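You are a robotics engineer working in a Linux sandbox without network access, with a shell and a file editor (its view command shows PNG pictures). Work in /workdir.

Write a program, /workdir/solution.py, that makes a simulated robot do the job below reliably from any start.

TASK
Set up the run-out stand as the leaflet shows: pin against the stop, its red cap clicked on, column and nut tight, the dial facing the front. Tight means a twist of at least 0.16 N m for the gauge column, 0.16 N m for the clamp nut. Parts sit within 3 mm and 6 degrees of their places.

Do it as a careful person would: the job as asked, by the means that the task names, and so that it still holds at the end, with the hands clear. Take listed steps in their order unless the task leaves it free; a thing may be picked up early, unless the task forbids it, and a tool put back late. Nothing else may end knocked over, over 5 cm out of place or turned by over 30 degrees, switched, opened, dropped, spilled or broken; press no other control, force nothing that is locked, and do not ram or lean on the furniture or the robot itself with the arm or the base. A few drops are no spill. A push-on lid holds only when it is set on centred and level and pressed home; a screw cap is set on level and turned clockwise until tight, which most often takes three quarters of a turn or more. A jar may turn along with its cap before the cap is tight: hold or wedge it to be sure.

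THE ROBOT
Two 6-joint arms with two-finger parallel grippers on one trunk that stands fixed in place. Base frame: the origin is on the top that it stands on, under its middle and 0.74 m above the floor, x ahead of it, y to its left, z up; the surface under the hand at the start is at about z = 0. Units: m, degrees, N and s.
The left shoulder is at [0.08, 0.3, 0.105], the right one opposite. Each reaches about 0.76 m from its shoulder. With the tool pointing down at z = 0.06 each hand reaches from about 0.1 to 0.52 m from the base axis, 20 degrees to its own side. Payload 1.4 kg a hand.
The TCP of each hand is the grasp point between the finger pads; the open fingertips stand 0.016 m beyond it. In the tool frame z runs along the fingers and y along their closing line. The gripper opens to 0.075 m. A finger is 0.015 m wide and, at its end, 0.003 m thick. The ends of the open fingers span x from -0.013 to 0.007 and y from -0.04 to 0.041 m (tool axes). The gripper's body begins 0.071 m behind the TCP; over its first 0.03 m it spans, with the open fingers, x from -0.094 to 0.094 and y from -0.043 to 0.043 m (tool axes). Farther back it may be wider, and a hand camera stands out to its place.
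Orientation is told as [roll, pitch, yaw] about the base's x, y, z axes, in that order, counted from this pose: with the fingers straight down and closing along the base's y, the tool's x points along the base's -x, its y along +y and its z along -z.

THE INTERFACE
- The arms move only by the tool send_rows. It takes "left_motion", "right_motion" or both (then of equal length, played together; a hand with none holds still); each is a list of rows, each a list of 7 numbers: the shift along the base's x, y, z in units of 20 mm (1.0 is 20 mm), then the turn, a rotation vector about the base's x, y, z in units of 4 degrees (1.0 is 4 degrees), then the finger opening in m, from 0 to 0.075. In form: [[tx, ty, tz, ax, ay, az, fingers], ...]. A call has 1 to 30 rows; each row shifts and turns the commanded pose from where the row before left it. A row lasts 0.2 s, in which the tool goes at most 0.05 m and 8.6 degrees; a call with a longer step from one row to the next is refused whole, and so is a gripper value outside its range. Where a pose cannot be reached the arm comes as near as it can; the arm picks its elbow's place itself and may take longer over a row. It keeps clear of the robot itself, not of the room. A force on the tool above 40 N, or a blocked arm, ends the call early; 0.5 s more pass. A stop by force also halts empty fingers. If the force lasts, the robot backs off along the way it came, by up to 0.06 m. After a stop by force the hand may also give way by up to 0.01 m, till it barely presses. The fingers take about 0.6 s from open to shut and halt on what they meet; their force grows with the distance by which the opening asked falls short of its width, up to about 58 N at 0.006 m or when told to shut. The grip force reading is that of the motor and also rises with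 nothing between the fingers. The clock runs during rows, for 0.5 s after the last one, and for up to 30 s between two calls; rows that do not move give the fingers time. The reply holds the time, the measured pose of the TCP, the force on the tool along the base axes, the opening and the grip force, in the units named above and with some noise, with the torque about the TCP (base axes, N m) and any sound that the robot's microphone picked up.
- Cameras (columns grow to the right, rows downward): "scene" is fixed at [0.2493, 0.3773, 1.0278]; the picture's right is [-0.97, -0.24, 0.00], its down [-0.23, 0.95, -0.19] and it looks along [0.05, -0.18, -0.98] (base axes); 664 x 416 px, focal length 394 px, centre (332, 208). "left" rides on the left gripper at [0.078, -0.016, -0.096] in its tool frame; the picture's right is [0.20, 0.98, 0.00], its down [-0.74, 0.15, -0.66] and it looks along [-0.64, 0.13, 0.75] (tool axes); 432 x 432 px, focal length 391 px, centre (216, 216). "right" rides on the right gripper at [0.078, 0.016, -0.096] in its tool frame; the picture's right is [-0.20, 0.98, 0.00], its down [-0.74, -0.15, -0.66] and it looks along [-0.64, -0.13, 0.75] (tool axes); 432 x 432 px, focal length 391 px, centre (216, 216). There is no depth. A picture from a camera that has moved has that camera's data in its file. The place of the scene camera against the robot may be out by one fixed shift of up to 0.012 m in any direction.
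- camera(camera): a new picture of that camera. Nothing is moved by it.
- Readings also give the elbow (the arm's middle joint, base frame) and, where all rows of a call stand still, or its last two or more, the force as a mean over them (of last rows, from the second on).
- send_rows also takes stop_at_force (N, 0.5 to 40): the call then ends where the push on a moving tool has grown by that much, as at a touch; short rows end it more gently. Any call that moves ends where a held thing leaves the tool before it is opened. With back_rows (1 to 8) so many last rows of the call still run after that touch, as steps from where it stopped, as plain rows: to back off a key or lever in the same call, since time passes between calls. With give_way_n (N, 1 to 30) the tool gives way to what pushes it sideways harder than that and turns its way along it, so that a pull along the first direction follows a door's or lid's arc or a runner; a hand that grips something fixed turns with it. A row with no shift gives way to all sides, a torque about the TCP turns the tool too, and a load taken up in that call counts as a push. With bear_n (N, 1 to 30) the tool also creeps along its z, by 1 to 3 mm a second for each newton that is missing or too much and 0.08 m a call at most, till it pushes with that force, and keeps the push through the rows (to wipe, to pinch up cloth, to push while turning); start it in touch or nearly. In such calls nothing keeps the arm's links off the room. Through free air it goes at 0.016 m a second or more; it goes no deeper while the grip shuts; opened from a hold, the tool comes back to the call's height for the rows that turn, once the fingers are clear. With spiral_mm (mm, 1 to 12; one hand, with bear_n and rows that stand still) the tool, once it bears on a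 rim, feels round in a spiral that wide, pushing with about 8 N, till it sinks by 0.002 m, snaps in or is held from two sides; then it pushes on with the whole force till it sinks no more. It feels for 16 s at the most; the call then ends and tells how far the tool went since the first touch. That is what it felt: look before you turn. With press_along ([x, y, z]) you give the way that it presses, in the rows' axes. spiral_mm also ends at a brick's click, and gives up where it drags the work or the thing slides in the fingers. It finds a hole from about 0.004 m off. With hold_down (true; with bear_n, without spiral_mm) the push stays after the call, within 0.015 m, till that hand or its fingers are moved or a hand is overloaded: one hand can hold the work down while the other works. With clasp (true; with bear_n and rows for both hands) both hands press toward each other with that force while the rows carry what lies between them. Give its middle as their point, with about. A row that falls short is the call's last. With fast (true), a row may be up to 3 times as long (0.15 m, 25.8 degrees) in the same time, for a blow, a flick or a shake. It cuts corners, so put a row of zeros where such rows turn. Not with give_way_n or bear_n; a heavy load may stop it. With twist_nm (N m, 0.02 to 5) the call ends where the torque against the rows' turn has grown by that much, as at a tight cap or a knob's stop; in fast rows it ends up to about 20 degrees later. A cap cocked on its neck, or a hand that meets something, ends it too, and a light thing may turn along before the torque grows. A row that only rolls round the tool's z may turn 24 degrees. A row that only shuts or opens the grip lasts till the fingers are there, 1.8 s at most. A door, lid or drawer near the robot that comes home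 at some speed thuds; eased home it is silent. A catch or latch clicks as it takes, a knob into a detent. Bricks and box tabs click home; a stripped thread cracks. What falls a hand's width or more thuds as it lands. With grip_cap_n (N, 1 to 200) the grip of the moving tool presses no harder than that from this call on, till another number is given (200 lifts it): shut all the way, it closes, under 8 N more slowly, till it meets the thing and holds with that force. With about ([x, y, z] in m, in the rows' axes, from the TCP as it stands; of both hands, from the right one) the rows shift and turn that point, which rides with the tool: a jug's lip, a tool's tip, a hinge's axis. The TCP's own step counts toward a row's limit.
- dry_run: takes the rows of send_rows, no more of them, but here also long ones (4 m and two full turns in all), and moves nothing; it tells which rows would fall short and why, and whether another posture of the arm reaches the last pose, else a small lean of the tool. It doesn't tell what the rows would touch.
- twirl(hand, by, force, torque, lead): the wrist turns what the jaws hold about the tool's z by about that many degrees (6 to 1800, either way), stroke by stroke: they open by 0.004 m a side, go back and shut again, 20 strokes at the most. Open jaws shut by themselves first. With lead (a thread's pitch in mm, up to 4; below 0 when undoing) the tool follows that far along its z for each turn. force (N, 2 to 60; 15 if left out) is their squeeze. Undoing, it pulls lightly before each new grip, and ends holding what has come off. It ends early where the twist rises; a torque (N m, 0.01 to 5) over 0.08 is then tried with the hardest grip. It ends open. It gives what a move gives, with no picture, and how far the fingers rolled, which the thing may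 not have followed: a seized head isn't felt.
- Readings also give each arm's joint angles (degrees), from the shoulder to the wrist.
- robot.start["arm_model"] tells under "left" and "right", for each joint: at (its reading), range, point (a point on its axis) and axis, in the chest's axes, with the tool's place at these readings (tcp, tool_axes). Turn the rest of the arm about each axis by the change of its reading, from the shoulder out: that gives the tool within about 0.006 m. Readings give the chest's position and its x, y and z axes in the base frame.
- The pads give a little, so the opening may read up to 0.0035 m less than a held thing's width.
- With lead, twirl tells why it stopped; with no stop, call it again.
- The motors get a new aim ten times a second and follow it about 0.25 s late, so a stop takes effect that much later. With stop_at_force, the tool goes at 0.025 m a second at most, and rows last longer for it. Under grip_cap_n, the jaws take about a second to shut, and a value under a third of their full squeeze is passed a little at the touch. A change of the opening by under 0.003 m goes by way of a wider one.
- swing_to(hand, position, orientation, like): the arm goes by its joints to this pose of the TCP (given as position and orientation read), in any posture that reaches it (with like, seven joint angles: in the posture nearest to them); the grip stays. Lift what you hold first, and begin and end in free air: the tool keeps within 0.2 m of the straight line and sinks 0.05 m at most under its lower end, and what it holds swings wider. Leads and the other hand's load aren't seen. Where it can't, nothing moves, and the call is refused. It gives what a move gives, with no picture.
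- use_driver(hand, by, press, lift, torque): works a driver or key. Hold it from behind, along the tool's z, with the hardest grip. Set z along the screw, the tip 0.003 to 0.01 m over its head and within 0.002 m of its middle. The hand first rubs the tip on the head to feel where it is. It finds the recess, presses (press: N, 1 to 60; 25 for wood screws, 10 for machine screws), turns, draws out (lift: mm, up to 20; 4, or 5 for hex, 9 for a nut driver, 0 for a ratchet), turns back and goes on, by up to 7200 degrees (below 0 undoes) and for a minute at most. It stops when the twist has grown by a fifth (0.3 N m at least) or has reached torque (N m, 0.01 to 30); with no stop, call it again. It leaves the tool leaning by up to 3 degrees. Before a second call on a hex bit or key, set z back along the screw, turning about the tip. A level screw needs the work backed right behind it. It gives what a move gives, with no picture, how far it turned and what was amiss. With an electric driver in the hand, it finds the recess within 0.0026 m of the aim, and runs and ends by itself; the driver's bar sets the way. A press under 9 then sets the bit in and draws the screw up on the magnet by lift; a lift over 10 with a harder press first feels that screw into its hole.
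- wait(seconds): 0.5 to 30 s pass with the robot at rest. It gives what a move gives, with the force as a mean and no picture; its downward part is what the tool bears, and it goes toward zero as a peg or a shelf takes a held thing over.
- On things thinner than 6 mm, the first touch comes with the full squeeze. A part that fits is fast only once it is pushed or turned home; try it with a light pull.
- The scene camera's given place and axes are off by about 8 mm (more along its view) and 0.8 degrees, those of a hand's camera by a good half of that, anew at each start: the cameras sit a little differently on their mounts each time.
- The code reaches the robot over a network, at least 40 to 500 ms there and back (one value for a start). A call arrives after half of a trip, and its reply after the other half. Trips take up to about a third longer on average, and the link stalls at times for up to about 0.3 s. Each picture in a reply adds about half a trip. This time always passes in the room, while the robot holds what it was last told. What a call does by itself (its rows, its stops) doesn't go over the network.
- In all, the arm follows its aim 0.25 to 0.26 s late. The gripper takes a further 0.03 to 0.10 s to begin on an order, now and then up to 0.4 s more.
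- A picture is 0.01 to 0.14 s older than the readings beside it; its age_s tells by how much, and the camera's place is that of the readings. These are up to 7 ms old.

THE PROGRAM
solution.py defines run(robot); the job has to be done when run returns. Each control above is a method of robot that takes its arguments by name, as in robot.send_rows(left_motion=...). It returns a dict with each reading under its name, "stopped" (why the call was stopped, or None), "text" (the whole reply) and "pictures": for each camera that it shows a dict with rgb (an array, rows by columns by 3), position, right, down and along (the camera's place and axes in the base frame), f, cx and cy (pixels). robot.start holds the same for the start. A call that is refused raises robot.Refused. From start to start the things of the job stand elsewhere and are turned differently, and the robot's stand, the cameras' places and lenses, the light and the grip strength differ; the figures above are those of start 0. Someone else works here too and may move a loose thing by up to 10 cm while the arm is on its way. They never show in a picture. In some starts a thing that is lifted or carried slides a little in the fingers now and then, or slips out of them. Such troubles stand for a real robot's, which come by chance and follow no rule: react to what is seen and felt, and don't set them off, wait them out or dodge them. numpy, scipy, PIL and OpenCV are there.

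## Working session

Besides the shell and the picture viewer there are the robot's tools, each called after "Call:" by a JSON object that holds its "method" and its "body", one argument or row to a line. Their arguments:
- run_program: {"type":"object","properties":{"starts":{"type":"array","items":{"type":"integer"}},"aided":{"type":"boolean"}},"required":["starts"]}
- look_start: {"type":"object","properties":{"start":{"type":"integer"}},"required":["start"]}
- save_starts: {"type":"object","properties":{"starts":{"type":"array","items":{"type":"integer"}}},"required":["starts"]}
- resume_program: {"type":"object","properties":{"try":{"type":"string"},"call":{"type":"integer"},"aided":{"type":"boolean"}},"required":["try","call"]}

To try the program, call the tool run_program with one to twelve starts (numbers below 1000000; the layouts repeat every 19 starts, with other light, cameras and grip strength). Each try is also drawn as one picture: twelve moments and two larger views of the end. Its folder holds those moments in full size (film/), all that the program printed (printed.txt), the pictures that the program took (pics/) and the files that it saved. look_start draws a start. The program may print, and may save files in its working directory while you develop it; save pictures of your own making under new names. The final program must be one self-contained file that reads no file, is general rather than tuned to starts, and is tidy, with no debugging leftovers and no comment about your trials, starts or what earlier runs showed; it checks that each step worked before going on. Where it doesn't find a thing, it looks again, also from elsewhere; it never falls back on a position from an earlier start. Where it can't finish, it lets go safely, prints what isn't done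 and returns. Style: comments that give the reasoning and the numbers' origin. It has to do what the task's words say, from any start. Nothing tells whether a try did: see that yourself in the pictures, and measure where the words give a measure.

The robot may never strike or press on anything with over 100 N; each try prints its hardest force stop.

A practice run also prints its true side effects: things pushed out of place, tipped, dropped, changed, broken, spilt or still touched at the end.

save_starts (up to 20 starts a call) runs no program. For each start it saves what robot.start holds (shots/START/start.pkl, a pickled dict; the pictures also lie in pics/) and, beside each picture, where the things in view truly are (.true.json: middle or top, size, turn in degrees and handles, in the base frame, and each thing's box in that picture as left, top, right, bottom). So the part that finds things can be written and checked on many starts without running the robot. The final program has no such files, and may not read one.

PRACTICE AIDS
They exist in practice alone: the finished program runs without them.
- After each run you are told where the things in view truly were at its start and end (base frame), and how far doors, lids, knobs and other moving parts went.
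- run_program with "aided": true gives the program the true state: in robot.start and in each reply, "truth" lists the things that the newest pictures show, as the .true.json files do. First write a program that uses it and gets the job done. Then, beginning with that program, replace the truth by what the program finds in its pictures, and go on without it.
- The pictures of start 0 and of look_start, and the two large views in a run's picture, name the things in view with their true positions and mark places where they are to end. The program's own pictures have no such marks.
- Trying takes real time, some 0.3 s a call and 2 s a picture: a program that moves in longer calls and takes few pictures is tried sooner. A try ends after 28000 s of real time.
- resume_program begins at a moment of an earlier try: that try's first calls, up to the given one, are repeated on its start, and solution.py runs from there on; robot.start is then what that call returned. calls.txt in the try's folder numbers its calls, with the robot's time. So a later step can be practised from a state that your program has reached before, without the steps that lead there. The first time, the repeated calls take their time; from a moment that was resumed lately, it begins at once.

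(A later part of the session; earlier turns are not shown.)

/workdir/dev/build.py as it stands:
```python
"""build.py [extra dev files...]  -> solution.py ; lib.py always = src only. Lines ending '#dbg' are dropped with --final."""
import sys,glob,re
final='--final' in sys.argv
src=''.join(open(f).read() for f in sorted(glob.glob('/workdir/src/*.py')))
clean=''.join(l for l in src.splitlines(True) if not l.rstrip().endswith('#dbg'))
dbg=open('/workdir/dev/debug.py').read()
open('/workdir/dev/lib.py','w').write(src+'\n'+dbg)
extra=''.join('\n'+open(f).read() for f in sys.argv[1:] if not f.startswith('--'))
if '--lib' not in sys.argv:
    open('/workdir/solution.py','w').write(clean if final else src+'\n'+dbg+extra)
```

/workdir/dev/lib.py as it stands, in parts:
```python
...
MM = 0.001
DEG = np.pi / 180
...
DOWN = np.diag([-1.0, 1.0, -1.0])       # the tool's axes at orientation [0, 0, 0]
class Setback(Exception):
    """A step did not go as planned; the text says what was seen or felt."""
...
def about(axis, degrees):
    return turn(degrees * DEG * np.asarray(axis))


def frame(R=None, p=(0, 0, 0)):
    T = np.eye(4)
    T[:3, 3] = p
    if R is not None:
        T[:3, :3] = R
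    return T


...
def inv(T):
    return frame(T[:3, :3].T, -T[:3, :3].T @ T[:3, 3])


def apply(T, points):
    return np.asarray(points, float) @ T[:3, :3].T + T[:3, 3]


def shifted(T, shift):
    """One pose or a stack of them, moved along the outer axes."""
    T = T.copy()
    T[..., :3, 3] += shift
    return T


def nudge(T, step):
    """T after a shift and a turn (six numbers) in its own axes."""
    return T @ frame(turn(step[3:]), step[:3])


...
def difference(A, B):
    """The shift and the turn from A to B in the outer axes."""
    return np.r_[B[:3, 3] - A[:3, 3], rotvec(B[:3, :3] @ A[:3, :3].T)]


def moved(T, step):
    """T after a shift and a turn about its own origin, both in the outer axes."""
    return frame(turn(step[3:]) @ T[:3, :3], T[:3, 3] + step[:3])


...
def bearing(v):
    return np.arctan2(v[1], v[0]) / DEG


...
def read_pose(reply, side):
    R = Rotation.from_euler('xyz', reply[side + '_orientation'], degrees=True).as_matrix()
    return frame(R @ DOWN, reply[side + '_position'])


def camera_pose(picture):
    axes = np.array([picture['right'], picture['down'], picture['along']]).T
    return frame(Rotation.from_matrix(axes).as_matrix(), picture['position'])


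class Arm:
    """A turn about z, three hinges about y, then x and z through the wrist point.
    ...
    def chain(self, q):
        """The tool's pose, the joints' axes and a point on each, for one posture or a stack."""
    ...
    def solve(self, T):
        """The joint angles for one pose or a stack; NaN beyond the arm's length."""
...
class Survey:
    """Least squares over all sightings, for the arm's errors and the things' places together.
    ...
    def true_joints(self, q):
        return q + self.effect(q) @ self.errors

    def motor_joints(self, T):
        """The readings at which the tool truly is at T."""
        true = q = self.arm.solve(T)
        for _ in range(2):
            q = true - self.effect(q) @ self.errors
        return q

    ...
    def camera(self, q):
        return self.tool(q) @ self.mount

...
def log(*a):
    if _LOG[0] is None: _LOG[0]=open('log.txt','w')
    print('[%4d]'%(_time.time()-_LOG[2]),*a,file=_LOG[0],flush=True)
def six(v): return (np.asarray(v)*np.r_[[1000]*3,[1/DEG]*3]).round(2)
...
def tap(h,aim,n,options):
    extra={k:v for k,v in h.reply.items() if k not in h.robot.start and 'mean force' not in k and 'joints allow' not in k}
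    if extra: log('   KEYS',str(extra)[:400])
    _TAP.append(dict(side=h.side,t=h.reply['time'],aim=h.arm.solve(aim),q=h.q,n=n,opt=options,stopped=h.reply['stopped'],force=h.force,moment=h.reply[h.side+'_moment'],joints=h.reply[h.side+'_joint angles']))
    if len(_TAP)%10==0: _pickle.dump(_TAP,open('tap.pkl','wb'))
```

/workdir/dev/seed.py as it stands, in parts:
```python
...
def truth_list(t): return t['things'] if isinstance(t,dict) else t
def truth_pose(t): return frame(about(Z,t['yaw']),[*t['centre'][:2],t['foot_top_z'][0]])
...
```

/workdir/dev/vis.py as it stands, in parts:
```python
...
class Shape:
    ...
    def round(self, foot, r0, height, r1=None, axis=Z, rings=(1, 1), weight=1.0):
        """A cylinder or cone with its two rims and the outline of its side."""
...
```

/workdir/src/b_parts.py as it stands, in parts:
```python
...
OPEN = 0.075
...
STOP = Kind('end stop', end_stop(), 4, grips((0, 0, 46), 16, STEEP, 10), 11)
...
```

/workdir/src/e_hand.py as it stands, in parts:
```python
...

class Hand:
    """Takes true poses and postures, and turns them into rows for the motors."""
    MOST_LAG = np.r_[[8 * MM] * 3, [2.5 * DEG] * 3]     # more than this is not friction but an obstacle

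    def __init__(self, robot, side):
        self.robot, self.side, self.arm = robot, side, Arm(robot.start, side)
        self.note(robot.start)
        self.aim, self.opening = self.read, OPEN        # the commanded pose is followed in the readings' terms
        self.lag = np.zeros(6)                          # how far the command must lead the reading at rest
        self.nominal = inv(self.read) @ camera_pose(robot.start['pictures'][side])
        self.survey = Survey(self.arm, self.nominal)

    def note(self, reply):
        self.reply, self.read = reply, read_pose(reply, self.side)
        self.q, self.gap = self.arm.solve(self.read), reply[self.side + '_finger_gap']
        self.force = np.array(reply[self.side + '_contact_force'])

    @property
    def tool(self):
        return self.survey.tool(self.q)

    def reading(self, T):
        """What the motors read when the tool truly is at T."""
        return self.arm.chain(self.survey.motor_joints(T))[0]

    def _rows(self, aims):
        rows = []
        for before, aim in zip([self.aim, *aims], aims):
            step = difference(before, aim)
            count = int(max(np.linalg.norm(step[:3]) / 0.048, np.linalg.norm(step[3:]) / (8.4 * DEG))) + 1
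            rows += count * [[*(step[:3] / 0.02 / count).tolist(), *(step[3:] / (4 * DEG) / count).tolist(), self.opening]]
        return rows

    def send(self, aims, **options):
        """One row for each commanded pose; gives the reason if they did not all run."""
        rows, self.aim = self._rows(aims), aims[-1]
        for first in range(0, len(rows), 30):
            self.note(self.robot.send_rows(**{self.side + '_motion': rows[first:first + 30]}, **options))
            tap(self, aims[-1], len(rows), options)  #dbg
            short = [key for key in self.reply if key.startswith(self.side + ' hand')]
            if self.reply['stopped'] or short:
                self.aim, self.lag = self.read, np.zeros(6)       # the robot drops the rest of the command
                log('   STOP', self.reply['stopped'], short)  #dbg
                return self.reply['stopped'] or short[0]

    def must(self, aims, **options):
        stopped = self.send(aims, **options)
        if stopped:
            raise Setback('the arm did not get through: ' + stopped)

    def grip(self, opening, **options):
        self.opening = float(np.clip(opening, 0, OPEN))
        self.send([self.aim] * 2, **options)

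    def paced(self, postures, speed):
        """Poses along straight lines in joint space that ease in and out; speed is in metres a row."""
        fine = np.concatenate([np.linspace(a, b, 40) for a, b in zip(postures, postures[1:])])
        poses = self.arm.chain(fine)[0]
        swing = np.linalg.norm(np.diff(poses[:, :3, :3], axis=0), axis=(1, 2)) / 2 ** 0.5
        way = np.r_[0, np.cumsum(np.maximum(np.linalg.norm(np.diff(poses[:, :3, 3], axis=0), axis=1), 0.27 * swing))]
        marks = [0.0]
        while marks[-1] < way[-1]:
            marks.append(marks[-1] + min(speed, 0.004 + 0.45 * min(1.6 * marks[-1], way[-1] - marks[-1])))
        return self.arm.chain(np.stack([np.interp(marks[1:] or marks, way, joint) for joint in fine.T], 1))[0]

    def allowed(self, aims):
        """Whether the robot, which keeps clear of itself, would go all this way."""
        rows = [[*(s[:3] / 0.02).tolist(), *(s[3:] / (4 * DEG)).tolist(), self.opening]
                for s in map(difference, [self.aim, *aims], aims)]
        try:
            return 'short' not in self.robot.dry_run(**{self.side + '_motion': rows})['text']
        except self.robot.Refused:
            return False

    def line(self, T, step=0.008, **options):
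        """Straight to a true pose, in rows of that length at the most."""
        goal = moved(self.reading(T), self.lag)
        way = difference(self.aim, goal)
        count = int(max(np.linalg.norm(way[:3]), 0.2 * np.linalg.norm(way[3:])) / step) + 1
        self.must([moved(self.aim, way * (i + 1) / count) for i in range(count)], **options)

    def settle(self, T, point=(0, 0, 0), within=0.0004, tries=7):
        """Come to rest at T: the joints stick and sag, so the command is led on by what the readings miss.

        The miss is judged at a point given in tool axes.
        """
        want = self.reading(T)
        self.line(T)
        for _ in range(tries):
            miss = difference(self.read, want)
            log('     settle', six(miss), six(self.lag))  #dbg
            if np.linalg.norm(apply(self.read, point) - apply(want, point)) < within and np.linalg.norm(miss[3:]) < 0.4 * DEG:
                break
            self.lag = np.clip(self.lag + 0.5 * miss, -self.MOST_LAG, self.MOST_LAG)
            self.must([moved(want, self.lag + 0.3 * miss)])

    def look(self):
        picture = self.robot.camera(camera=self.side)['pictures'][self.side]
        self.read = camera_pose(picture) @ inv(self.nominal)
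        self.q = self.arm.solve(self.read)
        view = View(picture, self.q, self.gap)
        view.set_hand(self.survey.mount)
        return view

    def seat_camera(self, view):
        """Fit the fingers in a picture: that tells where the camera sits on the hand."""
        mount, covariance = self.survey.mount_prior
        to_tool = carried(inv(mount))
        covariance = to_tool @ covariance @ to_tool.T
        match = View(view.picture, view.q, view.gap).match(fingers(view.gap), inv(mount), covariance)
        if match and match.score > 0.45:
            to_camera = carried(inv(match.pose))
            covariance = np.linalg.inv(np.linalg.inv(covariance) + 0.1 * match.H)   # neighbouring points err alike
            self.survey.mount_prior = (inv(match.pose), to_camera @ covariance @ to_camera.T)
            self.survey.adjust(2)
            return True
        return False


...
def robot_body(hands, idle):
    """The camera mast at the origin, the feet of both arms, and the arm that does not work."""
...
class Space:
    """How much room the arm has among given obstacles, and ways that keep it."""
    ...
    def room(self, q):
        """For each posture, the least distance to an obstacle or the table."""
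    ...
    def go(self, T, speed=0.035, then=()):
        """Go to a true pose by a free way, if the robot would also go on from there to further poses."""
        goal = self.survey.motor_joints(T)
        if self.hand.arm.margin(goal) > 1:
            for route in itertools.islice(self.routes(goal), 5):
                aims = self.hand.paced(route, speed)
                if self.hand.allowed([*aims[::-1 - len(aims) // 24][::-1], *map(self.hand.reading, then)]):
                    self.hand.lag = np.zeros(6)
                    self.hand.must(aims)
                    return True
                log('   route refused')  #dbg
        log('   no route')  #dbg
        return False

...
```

View /workdir/tmp/a.png

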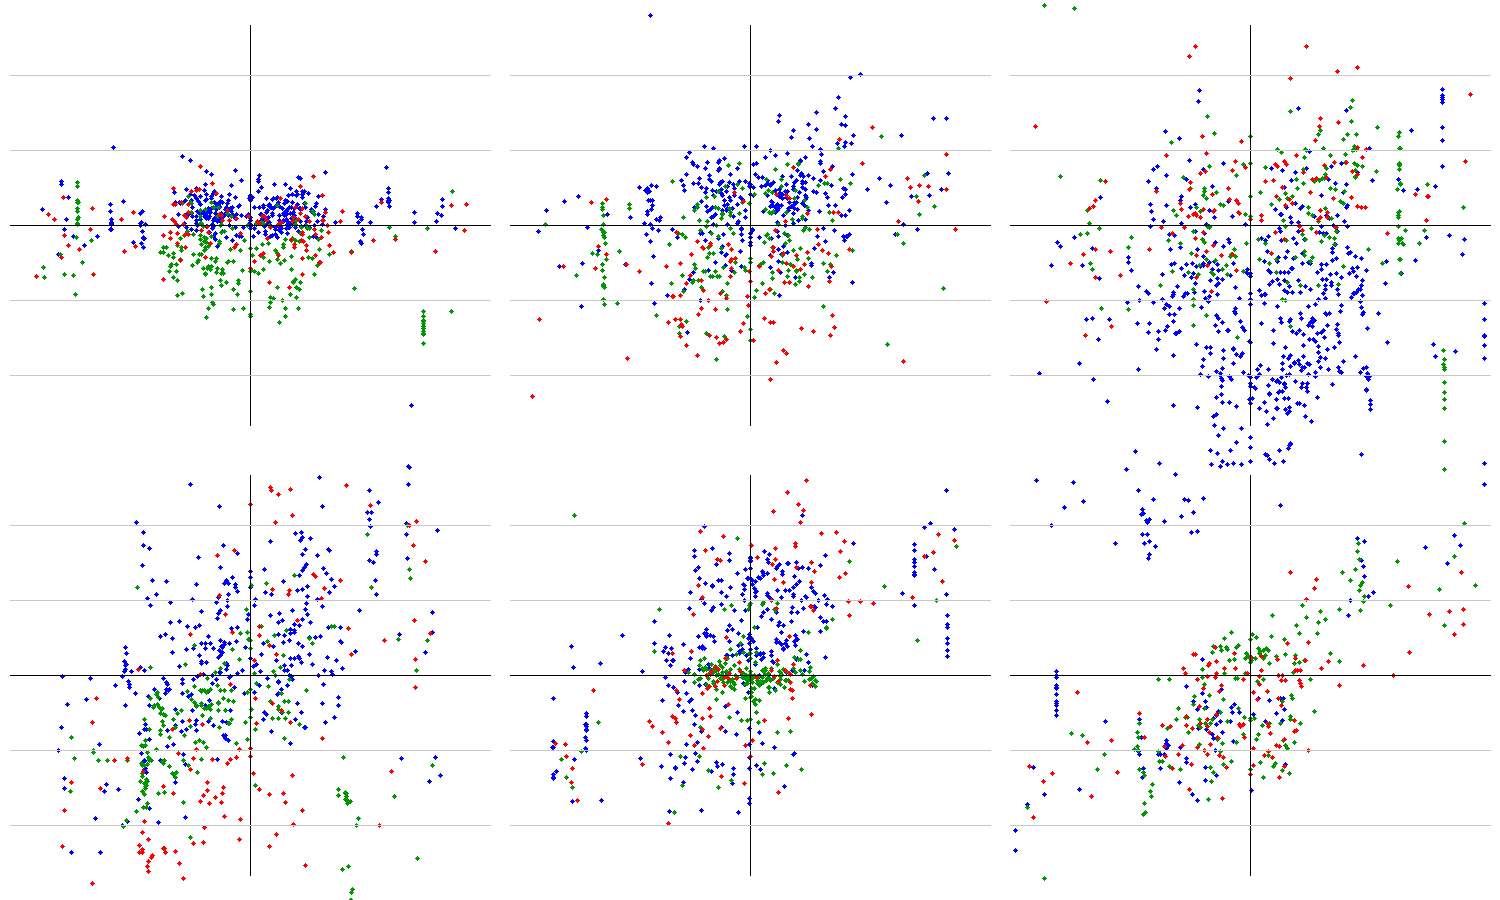

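```bash
cd /workdir
python3 - <<'E'
s=open('/workdir/src/e_hand.py').read()
a=s.index('class Hand:');b=s.index('    def look(self):')
s=s[:a]+'''class Hand:
    """Takes true poses and postures, and turns them into rows for the motors."""
    STICK = DEG * np.array([0.05, 0.12, 0.2, 0.5, 0.5, 0.45])      # by how much friction makes each joint trail
    MOST_SAG = DEG * np.array([0.5, 0.8, 1, 1, 0.7, 0.7])          # a greater miss is not weight but an obstacle

    def __init__(self, robot, side):
        self.robot, self.side, self.arm = robot, side, Arm(robot.start, side)
        self.note(robot.start)
        self.aim, self.opening = self.read, OPEN        # the commanded pose is followed in the readings' terms
        self.sure = True                                # whether aim is exact; a stop leaves it a few mm off
        self.sense, self.sag = np.zeros(6), np.zeros(6)     # the command leads by sense * STICK + sag
        self.sounds = ''
        self.nominal = inv(self.read) @ camera_pose(robot.start['pictures'][side])
        self.survey = Survey(self.arm, self.nominal)

    def note(self, reply):
        self.reply, self.read = reply, read_pose(reply, self.side)
        self.q, self.gap = self.arm.solve(self.read), reply[self.side + '_finger_gap']
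        self.force, self.moment = (np.array(reply[self.side + name]) for name in ('_contact_force', '_moment'))

    @property
    def tool(self):
        return self.survey.tool(self.q)

    def _row(self, step):
        return [*(step[:3] / 0.02).tolist(), *(step[3:] / (4 * DEG)).tolist(), self.opening]

    def send(self, aims, **options):
        """Rows through the commanded poses; gives the reason if they did not all run."""
        rows = []
        for step in map(difference, [self.aim, *aims], aims):
            count = int(max(np.linalg.norm(step[:3]) / 0.048, np.linalg.norm(step[3:]) / (8.4 * DEG))) + 1
            rows += count * [self._row(step / count)]
        self.aim = aims[-1]
        for first in range(0, len(rows), 30):
            self.note(self.robot.send_rows(**{self.side + '_motion': rows[first:first + 30]}, **options))
            tap(self, aims[-1], len(rows), options)  #dbg
            self.sounds += str(self.reply.get('sound', ''))
            short = [key for key in self.reply if key.startswith(self.side + ' hand')]
            if self.reply['stopped'] or short:
                self.aim, self.sure, self.sense = self.read, False, np.zeros(6)       # the robot drops the rest
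                log('   STOP', self.reply['stopped'], short)  #dbg
                return self.reply['stopped'] or short[0]

    def follow(self, postures, **options):
        """Go through the given readings, each joint's command ahead of it by its friction."""
        commands = []
        for before, q in zip([self.q, *postures], postures):
            self.sense = np.clip(self.sense + (q - before) / (0.2 * DEG), -1, 1)
            commands.append(q + self.sense * self.STICK + self.sag)
        return self.send(self.arm.chain(np.array(commands))[0], **options)

    def must(self, postures, **options):
        stopped = self.follow(postures, **options)
        if stopped:
            raise Setback('the arm did not get through: ' + stopped)

    def grip(self, opening, **options):
        self.opening = float(np.clip(opening, 0, OPEN))
        self.send([self.aim] * 2, **options)

    def resume(self):
        """In free air, make the commanded pose a known one again; rows only tell steps from it."""
        if not self.sure:
            try:
                self.note(self.robot.swing_to(hand=self.side, position=self.reply[self.side + '_position'],
                                              orientation=self.reply[self.side + '_orientation'],
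                                              like=self.reply[self.side + '_joint angles']))
            except self.robot.Refused:
                return
            self.sure = True

    def paced(self, postures, speed):
        """Postures along straight lines in joint space that ease in and out; speed is in metres a row."""
        fine = np.concatenate([np.linspace(a, b, 40) for a, b in zip(postures, postures[1:])])
        poses = self.arm.chain(fine)[0]
        swing = np.linalg.norm(np.diff(poses[:, :3, :3], axis=0), axis=(1, 2)) / 2 ** 0.5
        way = np.r_[0, np.cumsum(np.maximum(np.linalg.norm(np.diff(poses[:, :3, 3], axis=0), axis=1), 0.27 * swing))]
        marks = [0.0]
        while marks[-1] < way[-1]:
            marks.append(marks[-1] + min(speed, 0.004 + 0.45 * min(1.6 * marks[-1], way[-1] - marks[-1])))
        return np.stack([np.interp(marks[1:] or marks, way, joint) for joint in fine.T], 1)

    def allowed(self, postures):
        """Whether the robot, which keeps clear of itself, would go all this way."""
        aims = self.arm.chain(np.array(postures))[0]
        rows = [self._row(step) for step in map(difference, [self.aim, *aims], aims)]
        try:
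            return 'short' not in self.robot.dry_run(**{self.side + '_motion': rows})['text']
        except self.robot.Refused:
            return False

    def line(self, T, step=0.008, start=None, **options):
        """Straight to a true pose, in rows of that length at the most."""
        start = self.tool if start is None else start
        way = difference(start, T)
        count = int(max(np.linalg.norm(way[:3]), 0.2 * np.linalg.norm(way[3:])) / step) + 1
        postures = self.survey.motor_joints(np.array([moved(start, way * (i + 1) / count) for i in range(count)]))
        if np.isnan(postures).any():
            raise Setback('the way leads out of reach')
        self.must(postures, **options)

    def settle(self, T, point=(0, 0, 0), within=0.0005, tries=5):
        """Come to rest with a point of the tool where it is at T; tells whether that came about."""
        self.line(T)
        want, goal = self.survey.motor_joints(T), apply(T, point)
        for _ in range(tries):
            tool, axes, joints = self.arm.chain(self.survey.true_joints(self.q))
            miss, level = goal - apply(tool, point), np.linalg.norm(difference(tool, T)[3:]) < 0.5 * DEG
            log('     settle', (miss / MM).round(1), (want - self.q) / DEG, self.sense.round(1), self.sag / DEG)  #dbg
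            if level and np.linalg.norm(miss) < within:
                return True
            behind = want - self.q
            self.sag = np.clip(self.sag + 0.6 * behind * (self.sense * np.sign(behind) > 0.99), -self.MOST_SAG, self.MOST_SAG)
            if level:       # the wrist sticks most, so the three big joints make up the rest
                want = self.q + np.r_[np.linalg.solve(np.cross(axes[:3], goal - joints[:3]).T, miss), 0, 0, 0]
                self.sense[3:] *= 0.5
            else:
                want = self.survey.motor_joints(T)
            self.must([want])
        return np.linalg.norm(goal - apply(self.tool, point)) < 0.002

'''+s[b:]
s=s.replace('''                aims = self.hand.paced(route, speed)
                if self.hand.allowed([*aims[::-1 - len(aims) // 24][::-1], *map(self.hand.reading, then)]):
                    self.hand.lag = np.zeros(6)
                    self.hand.must(aims)
''','''                postures = self.hand.paced(route, speed)
                if self.hand.allowed([*postures[::-1 - len(postures) // 24][::-1], *map(self.survey.motor_joints, then)]):
                    self.hand.sag *= 0.5        # it differs with the posture
                    self.hand.must(postures)
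                    self.hand.resume()
''')
open('/workdir/src/e_hand.py','w').write(s)
E
cat > dev/x5.py <<'E'
def run(robot):
    out=dict(start={k:v for k,v in robot.start.items()},views=[])
    def keep(h,tag):
        r=robot.camera(camera=h.side);p=r['pictures'][h.side]
        out['views'].append(dict(tag=tag,side=h.side,pic=dict(p),gap=h.gap,truth=r.get('truth')))
    def scene():
        r=robot.camera(camera='scene');out['views'].append(dict(tag='scene',pic=dict(r['pictures']['scene']),truth=r.get('truth'),q=[k.q for k in hands]))
    T=truth_list(robot.start['truth']);hands=[Hand(robot,s) for s in('left','right')]
    TB=truth_pose([t for t in T if t['name']=='stand base'][0])
    h,idle=hands if TB[1,3]>0 else hands[::-1]
    for k in hands:
        first=np.clip(k.arm.solve(shifted(k.read,0.04*Z-0.07*about(Z,k.q[0]/DEG)[:,0])),k.arm.limits[:,0]+.05,k.arm.limits[:,1]-.05)
        k.must(k.paced([k.q,first,np.r_[k.q[0],np.radians([-25,101,99,0,0])]],0.03));keep(k,'tuck')
    scene()
    for g in (0.045,0.02,0.075):
        h.grip(g);keep(h,'fingers')
    sp=Space(h,robot_body(hands,idle),OPEN);az=bearing(TB[:3,3]-h.arm.foot)
    for a in range(72,-73,-18):
        q=np.radians([az+a,-25,101,99,0,0]);P=h.paced([h.q,q],0.035);room=sp.room(q[None])[0]
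        ok=h.allowed(P[::-2][::-1]);log(a,round(az+a),'room',room,ok)
        if ok: h.must(P);keep(h,'sweep')
    h.must(h.paced([h.q,np.radians([az,-25,101,99,0,0])],0.035));scene()
    _pickle.dump(out,open('data.pkl','wb'))
    if not out['start']['time']<1e9 or round(TB[0,3]*1000)%3: return
    rng=np.random.default_rng(1);T0=frame(about(Z,az)@DOWN,h.arm.foot+about(Z,az)@[0.27,0,0.14])
    h.must(h.paced([h.q,h.survey.motor_joints(T0)],0.03))
    for i in range(5):
        T=nudge(T0,np.r_[rng.normal(0,[.01,.01,.003]),rng.normal(0,0.01,3)]);log('target',i,h.settle(T,(0,0,0.03)))
        for d in (2,4,6,8):
            W=shifted(T,-d*MM*Z);h.line(W);log('    down',((apply(W,(0,0,.03))-apply(h.tool,(0,0,.03)))/MM).round(1))
    h.send([moved(h.aim,np.r_[0.005,0,0,0,0,0.04])]);h.aim=moved(h.aim,-np.r_[0.005,0,0,0,0,0.04]);log('offset',six(difference(h.aim,h.read)))
    h.aim=h.read;h.sure=False;t=h.reply['time'];h.resume();log('resumed',h.sure,h.reply['time']-t,six(difference(h.aim,h.read)),h.reply['text'][:100])
    for i in range(2):
        h.send([h.aim]*3);log('  still',six(difference(h.aim,h.read)))
E
python3 dev/build.py dev/seed.py dev/x5.py
```

```text
(no output)
```

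Call:
{"method": "run_program", "body": {
  "starts": [0,1,2,3,4,5,6,7,8,9],
  "aided": true
}}

```text
start 0: the program ran to its end; ended at 38 s after 40 calls; force stops 0; side effects: none; picture: runs/016_start0/film.png
truly, at the start (base frame, m): stand base middle [0.325, 0.173, 0.016], turned -108.0 degrees; vee block middle [0.261, 0.344, 0.02], turned -147.0 degrees; vee block middle [0.321, 0.44, 0.02], turned -16.0 degrees; end stop middle [0.414, 0.373, 0.031], turned -122.0 degrees; stepped test pin middle [0.549, 0.313, 0.083], turned -104.0 degrees; guide rod middle [0.562, 0.365, 0.065], turned -104.0 degrees; height sleeve middle [0.261, -0.055, 0.025], turned -171.0 degrees; gauge arm middle [0.106, 0.077, 0.008], turned 132.0 degrees; dial gauge middle [0.578, 0.433, 0.061], turned -92.0 degrees; turning cap middle [0.144, 0.002, 0.009], turned -136.0 degrees; gauge column middle [0.226, 0.0, 0.045], turned -128.0 degrees; clamp nut middle [0.182, 0.055, 0.01], turned -149.0 degrees; gauge holder middle [0.564, 0.373, 0.023], turned -104.0 degrees; marker pen middle [0.262, -0.346, 0.009], turned -165.0 degrees; leaflet middle [0.607, 0.029, 0.133], turned -135.0 degrees
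truly, at the end (base frame, m): stand base middle [0.325, 0.173, 0.016], turned -108.0 degrees; vee block middle [0.261, 0.344, 0.02], turned -147.0 degrees; vee block middle [0.321, 0.44, 0.02], turned -16.0 degrees; end stop middle [0.414, 0.373, 0.031], turned -122.0 degrees; stepped test pin middle [0.549, 0.313, 0.083], turned -104.0 degrees; guide rod middle [0.562, 0.365, 0.065], turned -104.0 degrees; height sleeve middle [0.261, -0.055, 0.025], turned -171.0 degrees; gauge arm middle [0.106, 0.077, 0.008], turned 132.0 degrees; dial gauge middle [0.578, 0.433, 0.061], turned -92.0 degrees; turning cap middle [0.144, 0.002, 0.009], turned -136.0 degrees; gauge column middle [0.226, 0.0, 0.045], turned -128.0 degrees; clamp nut middle [0.182, 0.055, 0.01], turned -149.0 degrees; marker pen middle [0.262, -0.346, 0.009], turned -165.0 degrees; worn wheel middle [-0.12, -0.474, 0.007], turned -135.0 degrees; gauge holder middle [0.564, 0.373, 0.023], turned -104.0 degrees

start 1: the program ran to its end; ended at 34 s after 40 calls; force stops 0; side effects: none; picture: runs/016_start1/film.png
truly, at the start (base frame, m): stand base middle [0.304, 0.226, 0.016], turned -132.0 degrees; vee block middle [0.438, 0.302, 0.02], turned -143.0 degrees; vee block middle [0.29, 0.451, 0.02], turned -84.0 degrees; end stop middle [0.417, 0.392, 0.031], turned -128.0 degrees; stepped test pin middle [0.523, 0.309, 0.083], turned -135.0 degrees; guide rod middle [0.561, 0.347, 0.065], turned -135.0 degrees; height sleeve middle [0.241, -0.025, 0.025], turned -153.0 degrees; gauge arm middle [0.031, 0.122, 0.008], turned 100.0 degrees; dial gauge middle [0.611, 0.396, 0.061], turned -123.0 degrees; turning cap middle [0.116, 0.044, 0.009], turned -108.0 degrees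; gauge column middle [0.311, 0.04, 0.045], turned -113.0 degrees; clamp nut middle [0.164, 0.109, 0.01], turned -122.0 degrees; marker pen middle [0.262, -0.346, 0.009], turned -165.0 degrees; leaflet middle [0.509, -0.039, 0.133], turned -130.0 degrees
truly, at the end (base frame, m): stand base middle [0.304, 0.226, 0.016], turned -132.0 degrees; vee block middle [0.438, 0.302, 0.02], turned -143.0 degrees; vee block middle [0.29, 0.451, 0.02], turned -84.0 degrees; end stop middle [0.417, 0.392, 0.031], turned -128.0 degrees; stepped test pin middle [0.523, 0.309, 0.083], turned -135.0 degrees; guide rod middle [0.561, 0.347, 0.065], turned -135.0 degrees; height sleeve middle [0.241, -0.025, 0.025], turned -153.0 degrees; gauge arm middle [0.031, 0.122, 0.008], turned 100.0 degrees; dial gauge middle [0.611, 0.396, 0.061], turned -123.0 degrees; turning cap middle [0.116, 0.044, 0.009], turned -108.0 degrees; gauge column middle [0.311, 0.04, 0.045], turned -113.0 degrees; clamp nut middle [0.164, 0.109, 0.01], turned -122.0 degrees; marker pen middle [0.262, -0.346, 0.009], turned -165.0 degrees; worn wheel middle [-0.12, -0.474, 0.007], turned -135.0 degrees; gauge holder middle [0.567, 0.352, 0.023], turned -135.0 degrees; leaflet middle [0.509, -0.039, 0.133], turned -130.0 degrees

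start 2: the program ran to its end; ended at 84 s after 89 calls; force stops 0; side effects: none; picture: runs/016_start2/film.png
truly, at the start (base frame, m): stand base middle [0.321, 0.173, 0.016], turned -112.0 degrees; vee block middle [0.295, 0.39, 0.02], turned -127.0 degrees; vee block middle [0.341, 0.502, 0.02], turned -85.0 degrees; end stop middle [0.427, 0.51, 0.031], turned -93.0 degrees; stepped test pin middle [0.563, 0.254, 0.083], turned -125.0 degrees; guide rod middle [0.594, 0.298, 0.065], turned -125.0 degrees; height sleeve middle [0.114, 0.053, 0.025], turned -108.0 degrees; gauge arm middle [0.128, 0.182, 0.008], turned 127.0 degrees; dial gauge middle [0.634, 0.355, 0.061], turned -113.0 degrees; turning cap middle [0.053, 0.107, 0.009], turned -169.0 degrees; clamp nut middle [0.159, 0.108, 0.01], turned -159.0 degrees; marker pen middle [0.262, -0.346, 0.009], turned -165.0 degrees; gauge holder middle [0.599, 0.304, 0.023], turned -125.0 degrees; leaflet middle [0.583, 0.024, 0.133], turned -141.0 degrees
truly, at the end (base frame, m): stand base middle [0.321, 0.173, 0.016], turned -112.0 degrees; vee block middle [0.295, 0.39, 0.02], turned -127.0 degrees; vee block middle [0.341, 0.502, 0.02], turned -85.0 degrees; end stop middle [0.427, 0.51, 0.031], turned -93.0 degrees; stepped test pin middle [0.563, 0.254, 0.083], turned -125.0 degrees; guide rod middle [0.594, 0.298, 0.065], turned -125.0 degrees; height sleeve middle [0.114, 0.053, 0.025], turned -108.0 degrees; gauge arm middle [0.128, 0.182, 0.008], turned 127.0 degrees; dial gauge middle [0.634, 0.355, 0.061], turned -113.0 degrees; turning cap middle [0.053, 0.107, 0.009], turned -169.0 degrees; gauge column middle [0.296, -0.023, 0.045], turned -130.0 degrees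; clamp nut middle [0.159, 0.108, 0.01], turned -159.0 degrees; marker pen middle [0.262, -0.346, 0.009], turned -165.0 degrees; leaflet middle [0.583, 0.024, 0.133], turned -141.0 degrees; gauge holder middle [0.599, 0.304, 0.023], turned -125.0 degrees; worn wheel middle [-0.12, -0.474, 0.007], turned -135.0 degrees

start 3: the program ran to its end; ended at 38 s after 40 calls; force stops 0; side effects: none; picture: runs/016_start3/film.png
truly, at the start (base frame, m): stand base middle [0.289, 0.195, 0.016], turned -125.0 degrees; vee block middle [0.429, 0.274, 0.02], turned -160.0 degrees; vee block middle [0.425, 0.417, 0.02], turned -39.0 degrees; end stop middle [0.43, 0.537, 0.031], turned -159.0 degrees; stepped test pin middle [0.467, 0.15, 0.083], turned -124.0 degrees; guide rod middle [0.497, 0.195, 0.065], turned -124.0 degrees; height sleeve middle [0.339, -0.036, 0.025], turned -122.0 degrees; gauge arm middle [0.074, 0.136, 0.008], turned 105.0 degrees; dial gauge middle [0.536, 0.253, 0.061], turned -112.0 degrees; turning cap middle [0.217, -0.037, 0.009], turned -152.0 degrees; gauge column middle [0.381, 0.006, 0.045], turned -119.0 degrees; clamp nut middle [0.222, 0.041, 0.01], turned -145.0 degrees; marker pen middle [0.262, -0.346, 0.009], turned -165.0 degrees; gauge holder middle [0.502, 0.201, 0.023], turned -124.0 degrees; leaflet middle [0.562, -0.004, 0.133], turned -133.0 degrees
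truly, at the end (base frame, m): stand base middle [0.289, 0.195, 0.016], turned -125.0 degrees; vee block middle [0.429, 0.274, 0.02], turned -160.0 degrees; vee block middle [0.425, 0.417, 0.02], turned -39.0 degrees; end stop middle [0.43, 0.537, 0.031], turned -159.0 degrees; stepped test pin middle [0.467, 0.15, 0.083], turned -124.0 degrees; guide rod middle [0.497, 0.195, 0.065], turned -124.0 degrees; height sleeve middle [0.339, -0.036, 0.025], turned -122.0 degrees; gauge arm middle [0.074, 0.136, 0.008], turned 105.0 degrees; dial gauge middle [0.536, 0.253, 0.061], turned -112.0 degrees; turning cap middle [0.217, -0.037, 0.009], turned -152.0 degrees; gauge column middle [0.381, 0.006, 0.045], turned -119.0 degrees; clamp nut middle [0.222, 0.041, 0.01], turned -145.0 degrees; marker pen middle [0.262, -0.346, 0.009], turned -165.0 degrees; gauge holder middle [0.502, 0.201, 0.023], turned -124.0 degrees; worn wheel middle [-0.12, -0.474, 0.007], turned -135.0 degrees

start 4: the program ran to its end; ended at 76 s after 89 calls; force stops 0; side effects: none; picture: runs/016_start4/film.png
truly, at the start (base frame, m): stand base middle [0.321, 0.165, 0.016], turned -128.0 degrees; vee block middle [0.281, 0.332, 0.02], turned -121.0 degrees; vee block middle [0.391, 0.454, 0.02], turned -89.0 degrees; end stop middle [0.327, 0.469, 0.031], turned -139.0 degrees; stepped test pin middle [0.489, 0.29, 0.083], turned -128.0 degrees; guide rod middle [0.522, 0.333, 0.065], turned -128.0 degrees; height sleeve middle [0.249, -0.042, 0.025], turned -105.0 degrees; gauge arm middle [0.1, 0.095, 0.008], turned 161.0 degrees; dial gauge middle [0.564, 0.389, 0.061], turned -116.0 degrees; turning cap middle [0.137, -0.024, 0.009], turned -145.0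 degrees; gauge column middle [0.347, -0.008, 0.045], turned -114.0 degrees; clamp nut middle [0.22, 0.041, 0.01], turned -124.0 degrees; marker pen middle [0.262, -0.346, 0.009], turned -165.0 degrees; leaflet middle [0.583, 0.031, 0.133], turned -133.0 degrees; gauge holder middle [0.526, 0.34, 0.023], turned -128.0 degrees
truly, at the end (base frame, m): stand base middle [0.321, 0.165, 0.016], turned -128.0 degrees; vee block middle [0.281, 0.332, 0.02], turned -121.0 degrees; vee block middle [0.391, 0.454, 0.02], turned -89.0 degrees; end stop middle [0.327, 0.469, 0.031], turned -139.0 degrees; stepped test pin middle [0.489, 0.29, 0.083], turned -128.0 degrees; guide rod middle [0.522, 0.333, 0.065], turned -128.0 degrees; height sleeve middle [0.249, -0.042, 0.025], turned -105.0 degrees; gauge arm middle [0.1, 0.095, 0.008], turned 161.0 degrees; dial gauge middle [0.564, 0.389, 0.061], turned -116.0 degrees; turning cap middle [0.137, -0.024, 0.009], turned -145.0 degrees; gauge column middle [0.347, -0.008, 0.045], turned -114.0 degrees; clamp nut middle [0.22, 0.041, 0.01], turned -124.0 degrees; marker pen middle [0.262, -0.346, 0.009], turned -165.0 degrees; leaflet middle [0.583, 0.031, 0.133], turned -133.0 degrees; gauge holder middle [0.526, 0.34, 0.023], turned -128.0 degrees; worn wheel middle [-0.12, -0.474, 0.007], turned -135.0 degrees

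start 5: the program ran to its end; ended at 42 s after 40 calls; force stops 0; side effects: none; picture: runs/016_start5/film.png
truly, at the start (base frame, m): stand base middle [0.29, 0.202, 0.016], turned -147.0 degrees; vee block middle [0.287, 0.384, 0.02], turned -120.0 degrees; vee block middle [0.462, 0.384, 0.02], turned -15.0 degrees; end stop middle [0.528, 0.363, 0.031], turned -129.0 degrees; stepped test pin middle [0.522, 0.225, 0.083], turned -144.0 degrees; guide rod middle [0.566, 0.257, 0.065], turned -144.0 degrees; height sleeve middle [0.312, -0.07, 0.025], turned -104.0 degrees; gauge arm middle [0.09, 0.109, 0.008], turned 121.0 degrees; dial gauge middle [0.622, 0.298, 0.061], turned -132.0 degrees; turning cap middle [0.171, -0.033, 0.009], turned -168.0 degrees; gauge column middle [0.287, -0.019, 0.045], turned -143.0 degrees; clamp nut middle [0.191, 0.064, 0.01], turned -167.0 degrees; marker pen middle [0.262, -0.346, 0.009], turned -165.0 degrees; gauge holder middle [0.572, 0.262, 0.023], turned -144.0 degrees; leaflet middle [0.58, 0.002, 0.133], turned -137.0 degrees
truly, at the end (base frame, m): stand base middle [0.29, 0.202, 0.016], turned -147.0 degrees; vee block middle [0.287, 0.384, 0.02], turned -120.0 degrees; vee block middle [0.462, 0.384, 0.02], turned -15.0 degrees; end stop middle [0.528, 0.363, 0.031], turned -129.0 degrees; stepped test pin middle [0.522, 0.225, 0.083], turned -144.0 degrees; guide rod middle [0.566, 0.257, 0.065], turned -144.0 degrees; height sleeve middle [0.312, -0.07, 0.025], turned -104.0 degrees; gauge arm middle [0.09, 0.109, 0.008], turned 121.0 degrees; dial gauge middle [0.622, 0.298, 0.061], turned -132.0 degrees; turning cap middle [0.171, -0.033, 0.009], turned -168.0 degrees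; gauge column middle [0.287, -0.019, 0.045], turned -143.0 degrees; clamp nut middle [0.191, 0.064, 0.01], turned -167.0 degrees; marker pen middle [0.262, -0.346, 0.009], turned -165.0 degrees; worn wheel middle [-0.12, -0.474, 0.007], turned -135.0 degrees; gauge holder middle [0.572, 0.262, 0.023], turned -144.0 degrees

start 6: the program ran to its end; ended at 91 s after 87 calls; force stops 0; side effects: none; picture: runs/016_start6/film.png
truly, at the start (base frame, m): stand base middle [0.318, 0.183, 0.016], turned -135.0 degrees; vee block middle [0.358, 0.395, 0.02], turned -108.0 degrees; vee block middle [0.441, 0.372, 0.02], turned -24.0 degrees; stepped test pin middle [0.486, 0.24, 0.083], turned -144.0 degrees; guide rod middle [0.53, 0.272, 0.065], turned -144.0 degrees; height sleeve middle [0.238, -0.017, 0.025], turned -151.0 degrees; gauge arm middle [0.059, 0.104, 0.008], turned 109.0 degrees; dial gauge middle [0.587, 0.313, 0.061], turned -132.0 degrees; turning cap middle [0.121, 0.0, 0.009], turned -148.0 degrees; gauge column middle [0.316, 0.017, 0.045], turned -161.0 degrees; clamp nut middle [0.137, 0.19, 0.01], turned -135.0 degrees; marker pen middle [0.262, -0.346, 0.009], turned -165.0 degrees; gauge holder middle [0.536, 0.276, 0.023], turned -144.0 degrees; leaflet middle [0.545, 0.007, 0.133], turned -126.0 degrees
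truly, at the end (base frame, m): stand base middle [0.318, 0.183, 0.016], turned -135.0 degrees; vee block middle [0.358, 0.395, 0.02], turned -108.0 degrees; vee block middle [0.441, 0.372, 0.02], turned -24.0 degrees; stepped test pin middle [0.486, 0.24, 0.083], turned -144.0 degrees; height sleeve middle [0.238, -0.017, 0.025], turned -151.0 degrees; gauge arm middle [0.059, 0.104, 0.008], turned 109.0 degrees; dial gauge middle [0.587, 0.313, 0.061], turned -132.0 degrees; turning cap middle [0.121, 0.0, 0.009], turned -148.0 degrees; gauge column middle [0.316, 0.017, 0.045], turned -161.0 degrees; clamp nut middle [0.137, 0.19, 0.01], turned -135.0 degrees; marker pen middle [0.262, -0.346, 0.009], turned -165.0 degrees; leaflet middle [0.545, 0.007, 0.133], turned -126.0 degrees; gauge holder middle [0.536, 0.276, 0.023], turned -144.0 degrees; worn wheel middle [-0.12, -0.474, 0.007], turned -135.0 degrees

start 7: the program ran to its end; ended at 49 s after 40 calls; force stops 0; side effects: none; picture: runs/016_start7/film.png
truly, at the start (base frame, m): stand base middle [0.355, 0.121, 0.016], turned -148.0 degrees; vee block middle [0.224, 0.319, 0.02], turned -102.0 degrees; vee block middle [0.372, 0.367, 0.02], turned -53.0 degrees; end stop middle [0.509, 0.429, 0.031], turned -153.0 degrees; stepped test pin middle [0.471, 0.259, 0.083], turned -157.0 degrees; guide rod middle [0.521, 0.28, 0.065], turned -157.0 degrees; height sleeve middle [0.309, -0.127, 0.025], turned -173.0 degrees; gauge arm middle [0.059, 0.143, 0.008], turned 163.0 degrees; dial gauge middle [0.585, 0.307, 0.061], turned -145.0 degrees; turning cap middle [0.131, -0.074, 0.009], turned -110.0 degrees; gauge column middle [0.28, -0.075, 0.045], turned -155.0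 degrees; clamp nut middle [0.212, 0.025, 0.01], turned -174.0 degrees; marker pen middle [0.262, -0.417, 0.009], turned -165.0 degrees; leaflet middle [0.545, -0.013, 0.133], turned -132.0 degrees; gauge holder middle [0.528, 0.283, 0.023], turned -157.0 degrees
truly, at the end (base frame, m): stand base middle [0.355, 0.121, 0.016], turned -148.0 degrees; vee block middle [0.224, 0.319, 0.02], turned -102.0 degrees; vee block middle [0.372, 0.367, 0.02], turned -53.0 degrees; end stop middle [0.509, 0.429, 0.031], turned -153.0 degrees; stepped test pin middle [0.471, 0.259, 0.083], turned -157.0 degrees; guide rod middle [0.521, 0.28, 0.065], turned -157.0 degrees; height sleeve middle [0.309, -0.127, 0.025], turned -173.0 degrees; gauge arm middle [0.059, 0.143, 0.008], turned 163.0 degrees; dial gauge middle [0.585, 0.307, 0.061], turned -145.0 degrees; turning cap middle [0.131, -0.074, 0.009], turned -110.0 degrees; gauge column middle [0.28, -0.075, 0.045], turned -155.0 degrees; clamp nut middle [0.212, 0.025, 0.01], turned -174.0 degrees; marker pen middle [0.262, -0.417, 0.009], turned -165.0 degrees; gauge holder middle [0.528, 0.283, 0.023], turned -157.0 degrees; worn wheel middle [-0.12, -0.544, 0.007], turned -135.0 degrees; leaflet middle [0.545, -0.013, 0.133], turned -132.0 degrees

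start 8: the program ran to its end; ended at 35 s after 40 calls; force stops 0; side effects: none; picture: runs/016_start8/film.png
truly, at the start (base frame, m): stand base middle [0.286, 0.224, 0.016], turned -164.0 degrees; vee block middle [0.346, 0.391, 0.02], turned -127.0 degrees; vee block middle [0.412, 0.459, 0.02], turned -57.0 degrees; end stop middle [0.51, 0.487, 0.031], turned -158.0 degrees; stepped test pin middle [0.483, 0.314, 0.083], turned -164.0 degrees; guide rod middle [0.535, 0.33, 0.065], turned -164.0 degrees; height sleeve middle [0.141, -0.058, 0.025], turned -101.0 degrees; gauge arm middle [0.075, 0.106, 0.008], turned 146.0 degrees; dial gauge middle [0.602, 0.349, 0.061], turned -152.0 degrees; turning cap middle [0.225, 0.009, 0.009], turned -154.0 degrees; gauge column middle [0.336, 0.059, 0.045], turned -111.0 degrees; clamp nut middle [0.178, 0.071, 0.01], turned -134.0 degrees; marker pen middle [0.262, -0.346, 0.009], turned -165.0 degrees; leaflet middle [0.55, 0.029, 0.133], turned -124.0 degrees
truly, at the end (base frame, m): stand base middle [0.286, 0.224, 0.016], turned -164.0 degrees; vee block middle [0.346, 0.391, 0.02], turned -127.0 degrees; vee block middle [0.412, 0.459, 0.02], turned -57.0 degrees; end stop middle [0.51, 0.487, 0.031], turned -158.0 degrees; stepped test pin middle [0.483, 0.314, 0.083], turned -164.0 degrees; guide rod middle [0.535, 0.33, 0.065], turned -164.0 degrees; height sleeve middle [0.141, -0.058, 0.025], turned -101.0 degrees; gauge arm middle [0.075, 0.106, 0.008], turned 146.0 degrees; dial gauge middle [0.602, 0.349, 0.061], turned -152.0 degrees; turning cap middle [0.225, 0.009, 0.009], turned -154.0 degrees; gauge column middle [0.336, 0.059, 0.045], turned -111.0 degrees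; clamp nut middle [0.178, 0.071, 0.01], turned -134.0 degrees; marker pen middle [0.262, -0.346, 0.009], turned -165.0 degrees; gauge holder middle [0.542, 0.332, 0.023], turned -164.0 degrees; worn wheel middle [-0.12, -0.474, 0.007], turned -135.0 degrees; leaflet middle [0.55, 0.029, 0.133], turned -124.0 degrees

start 9: the program ran to its end; ended at 82 s after 87 calls; force stops 0; side effects: none; picture: runs/016_start9/film.png
truly, at the start (base frame, m): stand base middle [0.3, 0.216, 0.016], turned -126.0 degrees; vee block middle [0.23, 0.381, 0.02], turned -141.0 degrees; vee block middle [0.388, 0.418, 0.02], turned -69.0 degrees; end stop middle [0.426, 0.537, 0.031], turned -125.0 degrees; stepped test pin middle [0.492, 0.25, 0.083], turned -132.0 degrees; guide rod middle [0.528, 0.29, 0.065], turned -132.0 degrees; height sleeve middle [0.193, -0.042, 0.025], turned -126.0 degrees; gauge arm middle [0.084, 0.164, 0.008], turned 143.0 degrees; dial gauge middle [0.575, 0.342, 0.061], turned -120.0 degrees; turning cap middle [0.166, 0.017, 0.009], turned -125.0 degrees; gauge column middle [0.243, 0.037, 0.045], turned -155.0 degrees; clamp nut middle [0.149, 0.091, 0.01], turned -144.0 degrees; marker pen middle [0.262, -0.346, 0.009], turned -165.0 degrees; leaflet middle [0.497, 0.012, 0.133], turned -127.0 degrees
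truly, at the end (base frame, m): stand base middle [0.3, 0.216, 0.016], turned -126.0 degrees; vee block middle [0.23, 0.381, 0.02], turned -141.0 degrees; vee block middle [0.388, 0.418, 0.02], turned -69.0 degrees; end stop middle [0.426, 0.537, 0.031], turned -125.0 degrees; stepped test pin middle [0.492, 0.25, 0.083], turned -132.0 degrees; guide rod middle [0.528, 0.29, 0.065], turned -132.0 degrees; height sleeve middle [0.193, -0.042, 0.025], turned -126.0 degrees; gauge arm middle [0.084, 0.164, 0.008], turned 143.0 degrees; dial gauge middle [0.575, 0.342, 0.061], turned -120.0 degrees; turning cap middle [0.166, 0.017, 0.009], turned -125.0 degrees; gauge column middle [0.243, 0.037, 0.045], turned -155.0 degrees; clamp nut middle [0.149, 0.091, 0.01], turned -144.0 degrees; marker pen middle [0.262, -0.346, 0.009], turned -165.0 degrees; leaflet middle [0.497, 0.012, 0.133], turned -127.0 degrees; gauge holder middle [0.533, 0.296, 0.023], turned -132.0 degrees; worn wheel middle [-0.12, -0.474, 0.007], turned -135.0 degrees
```

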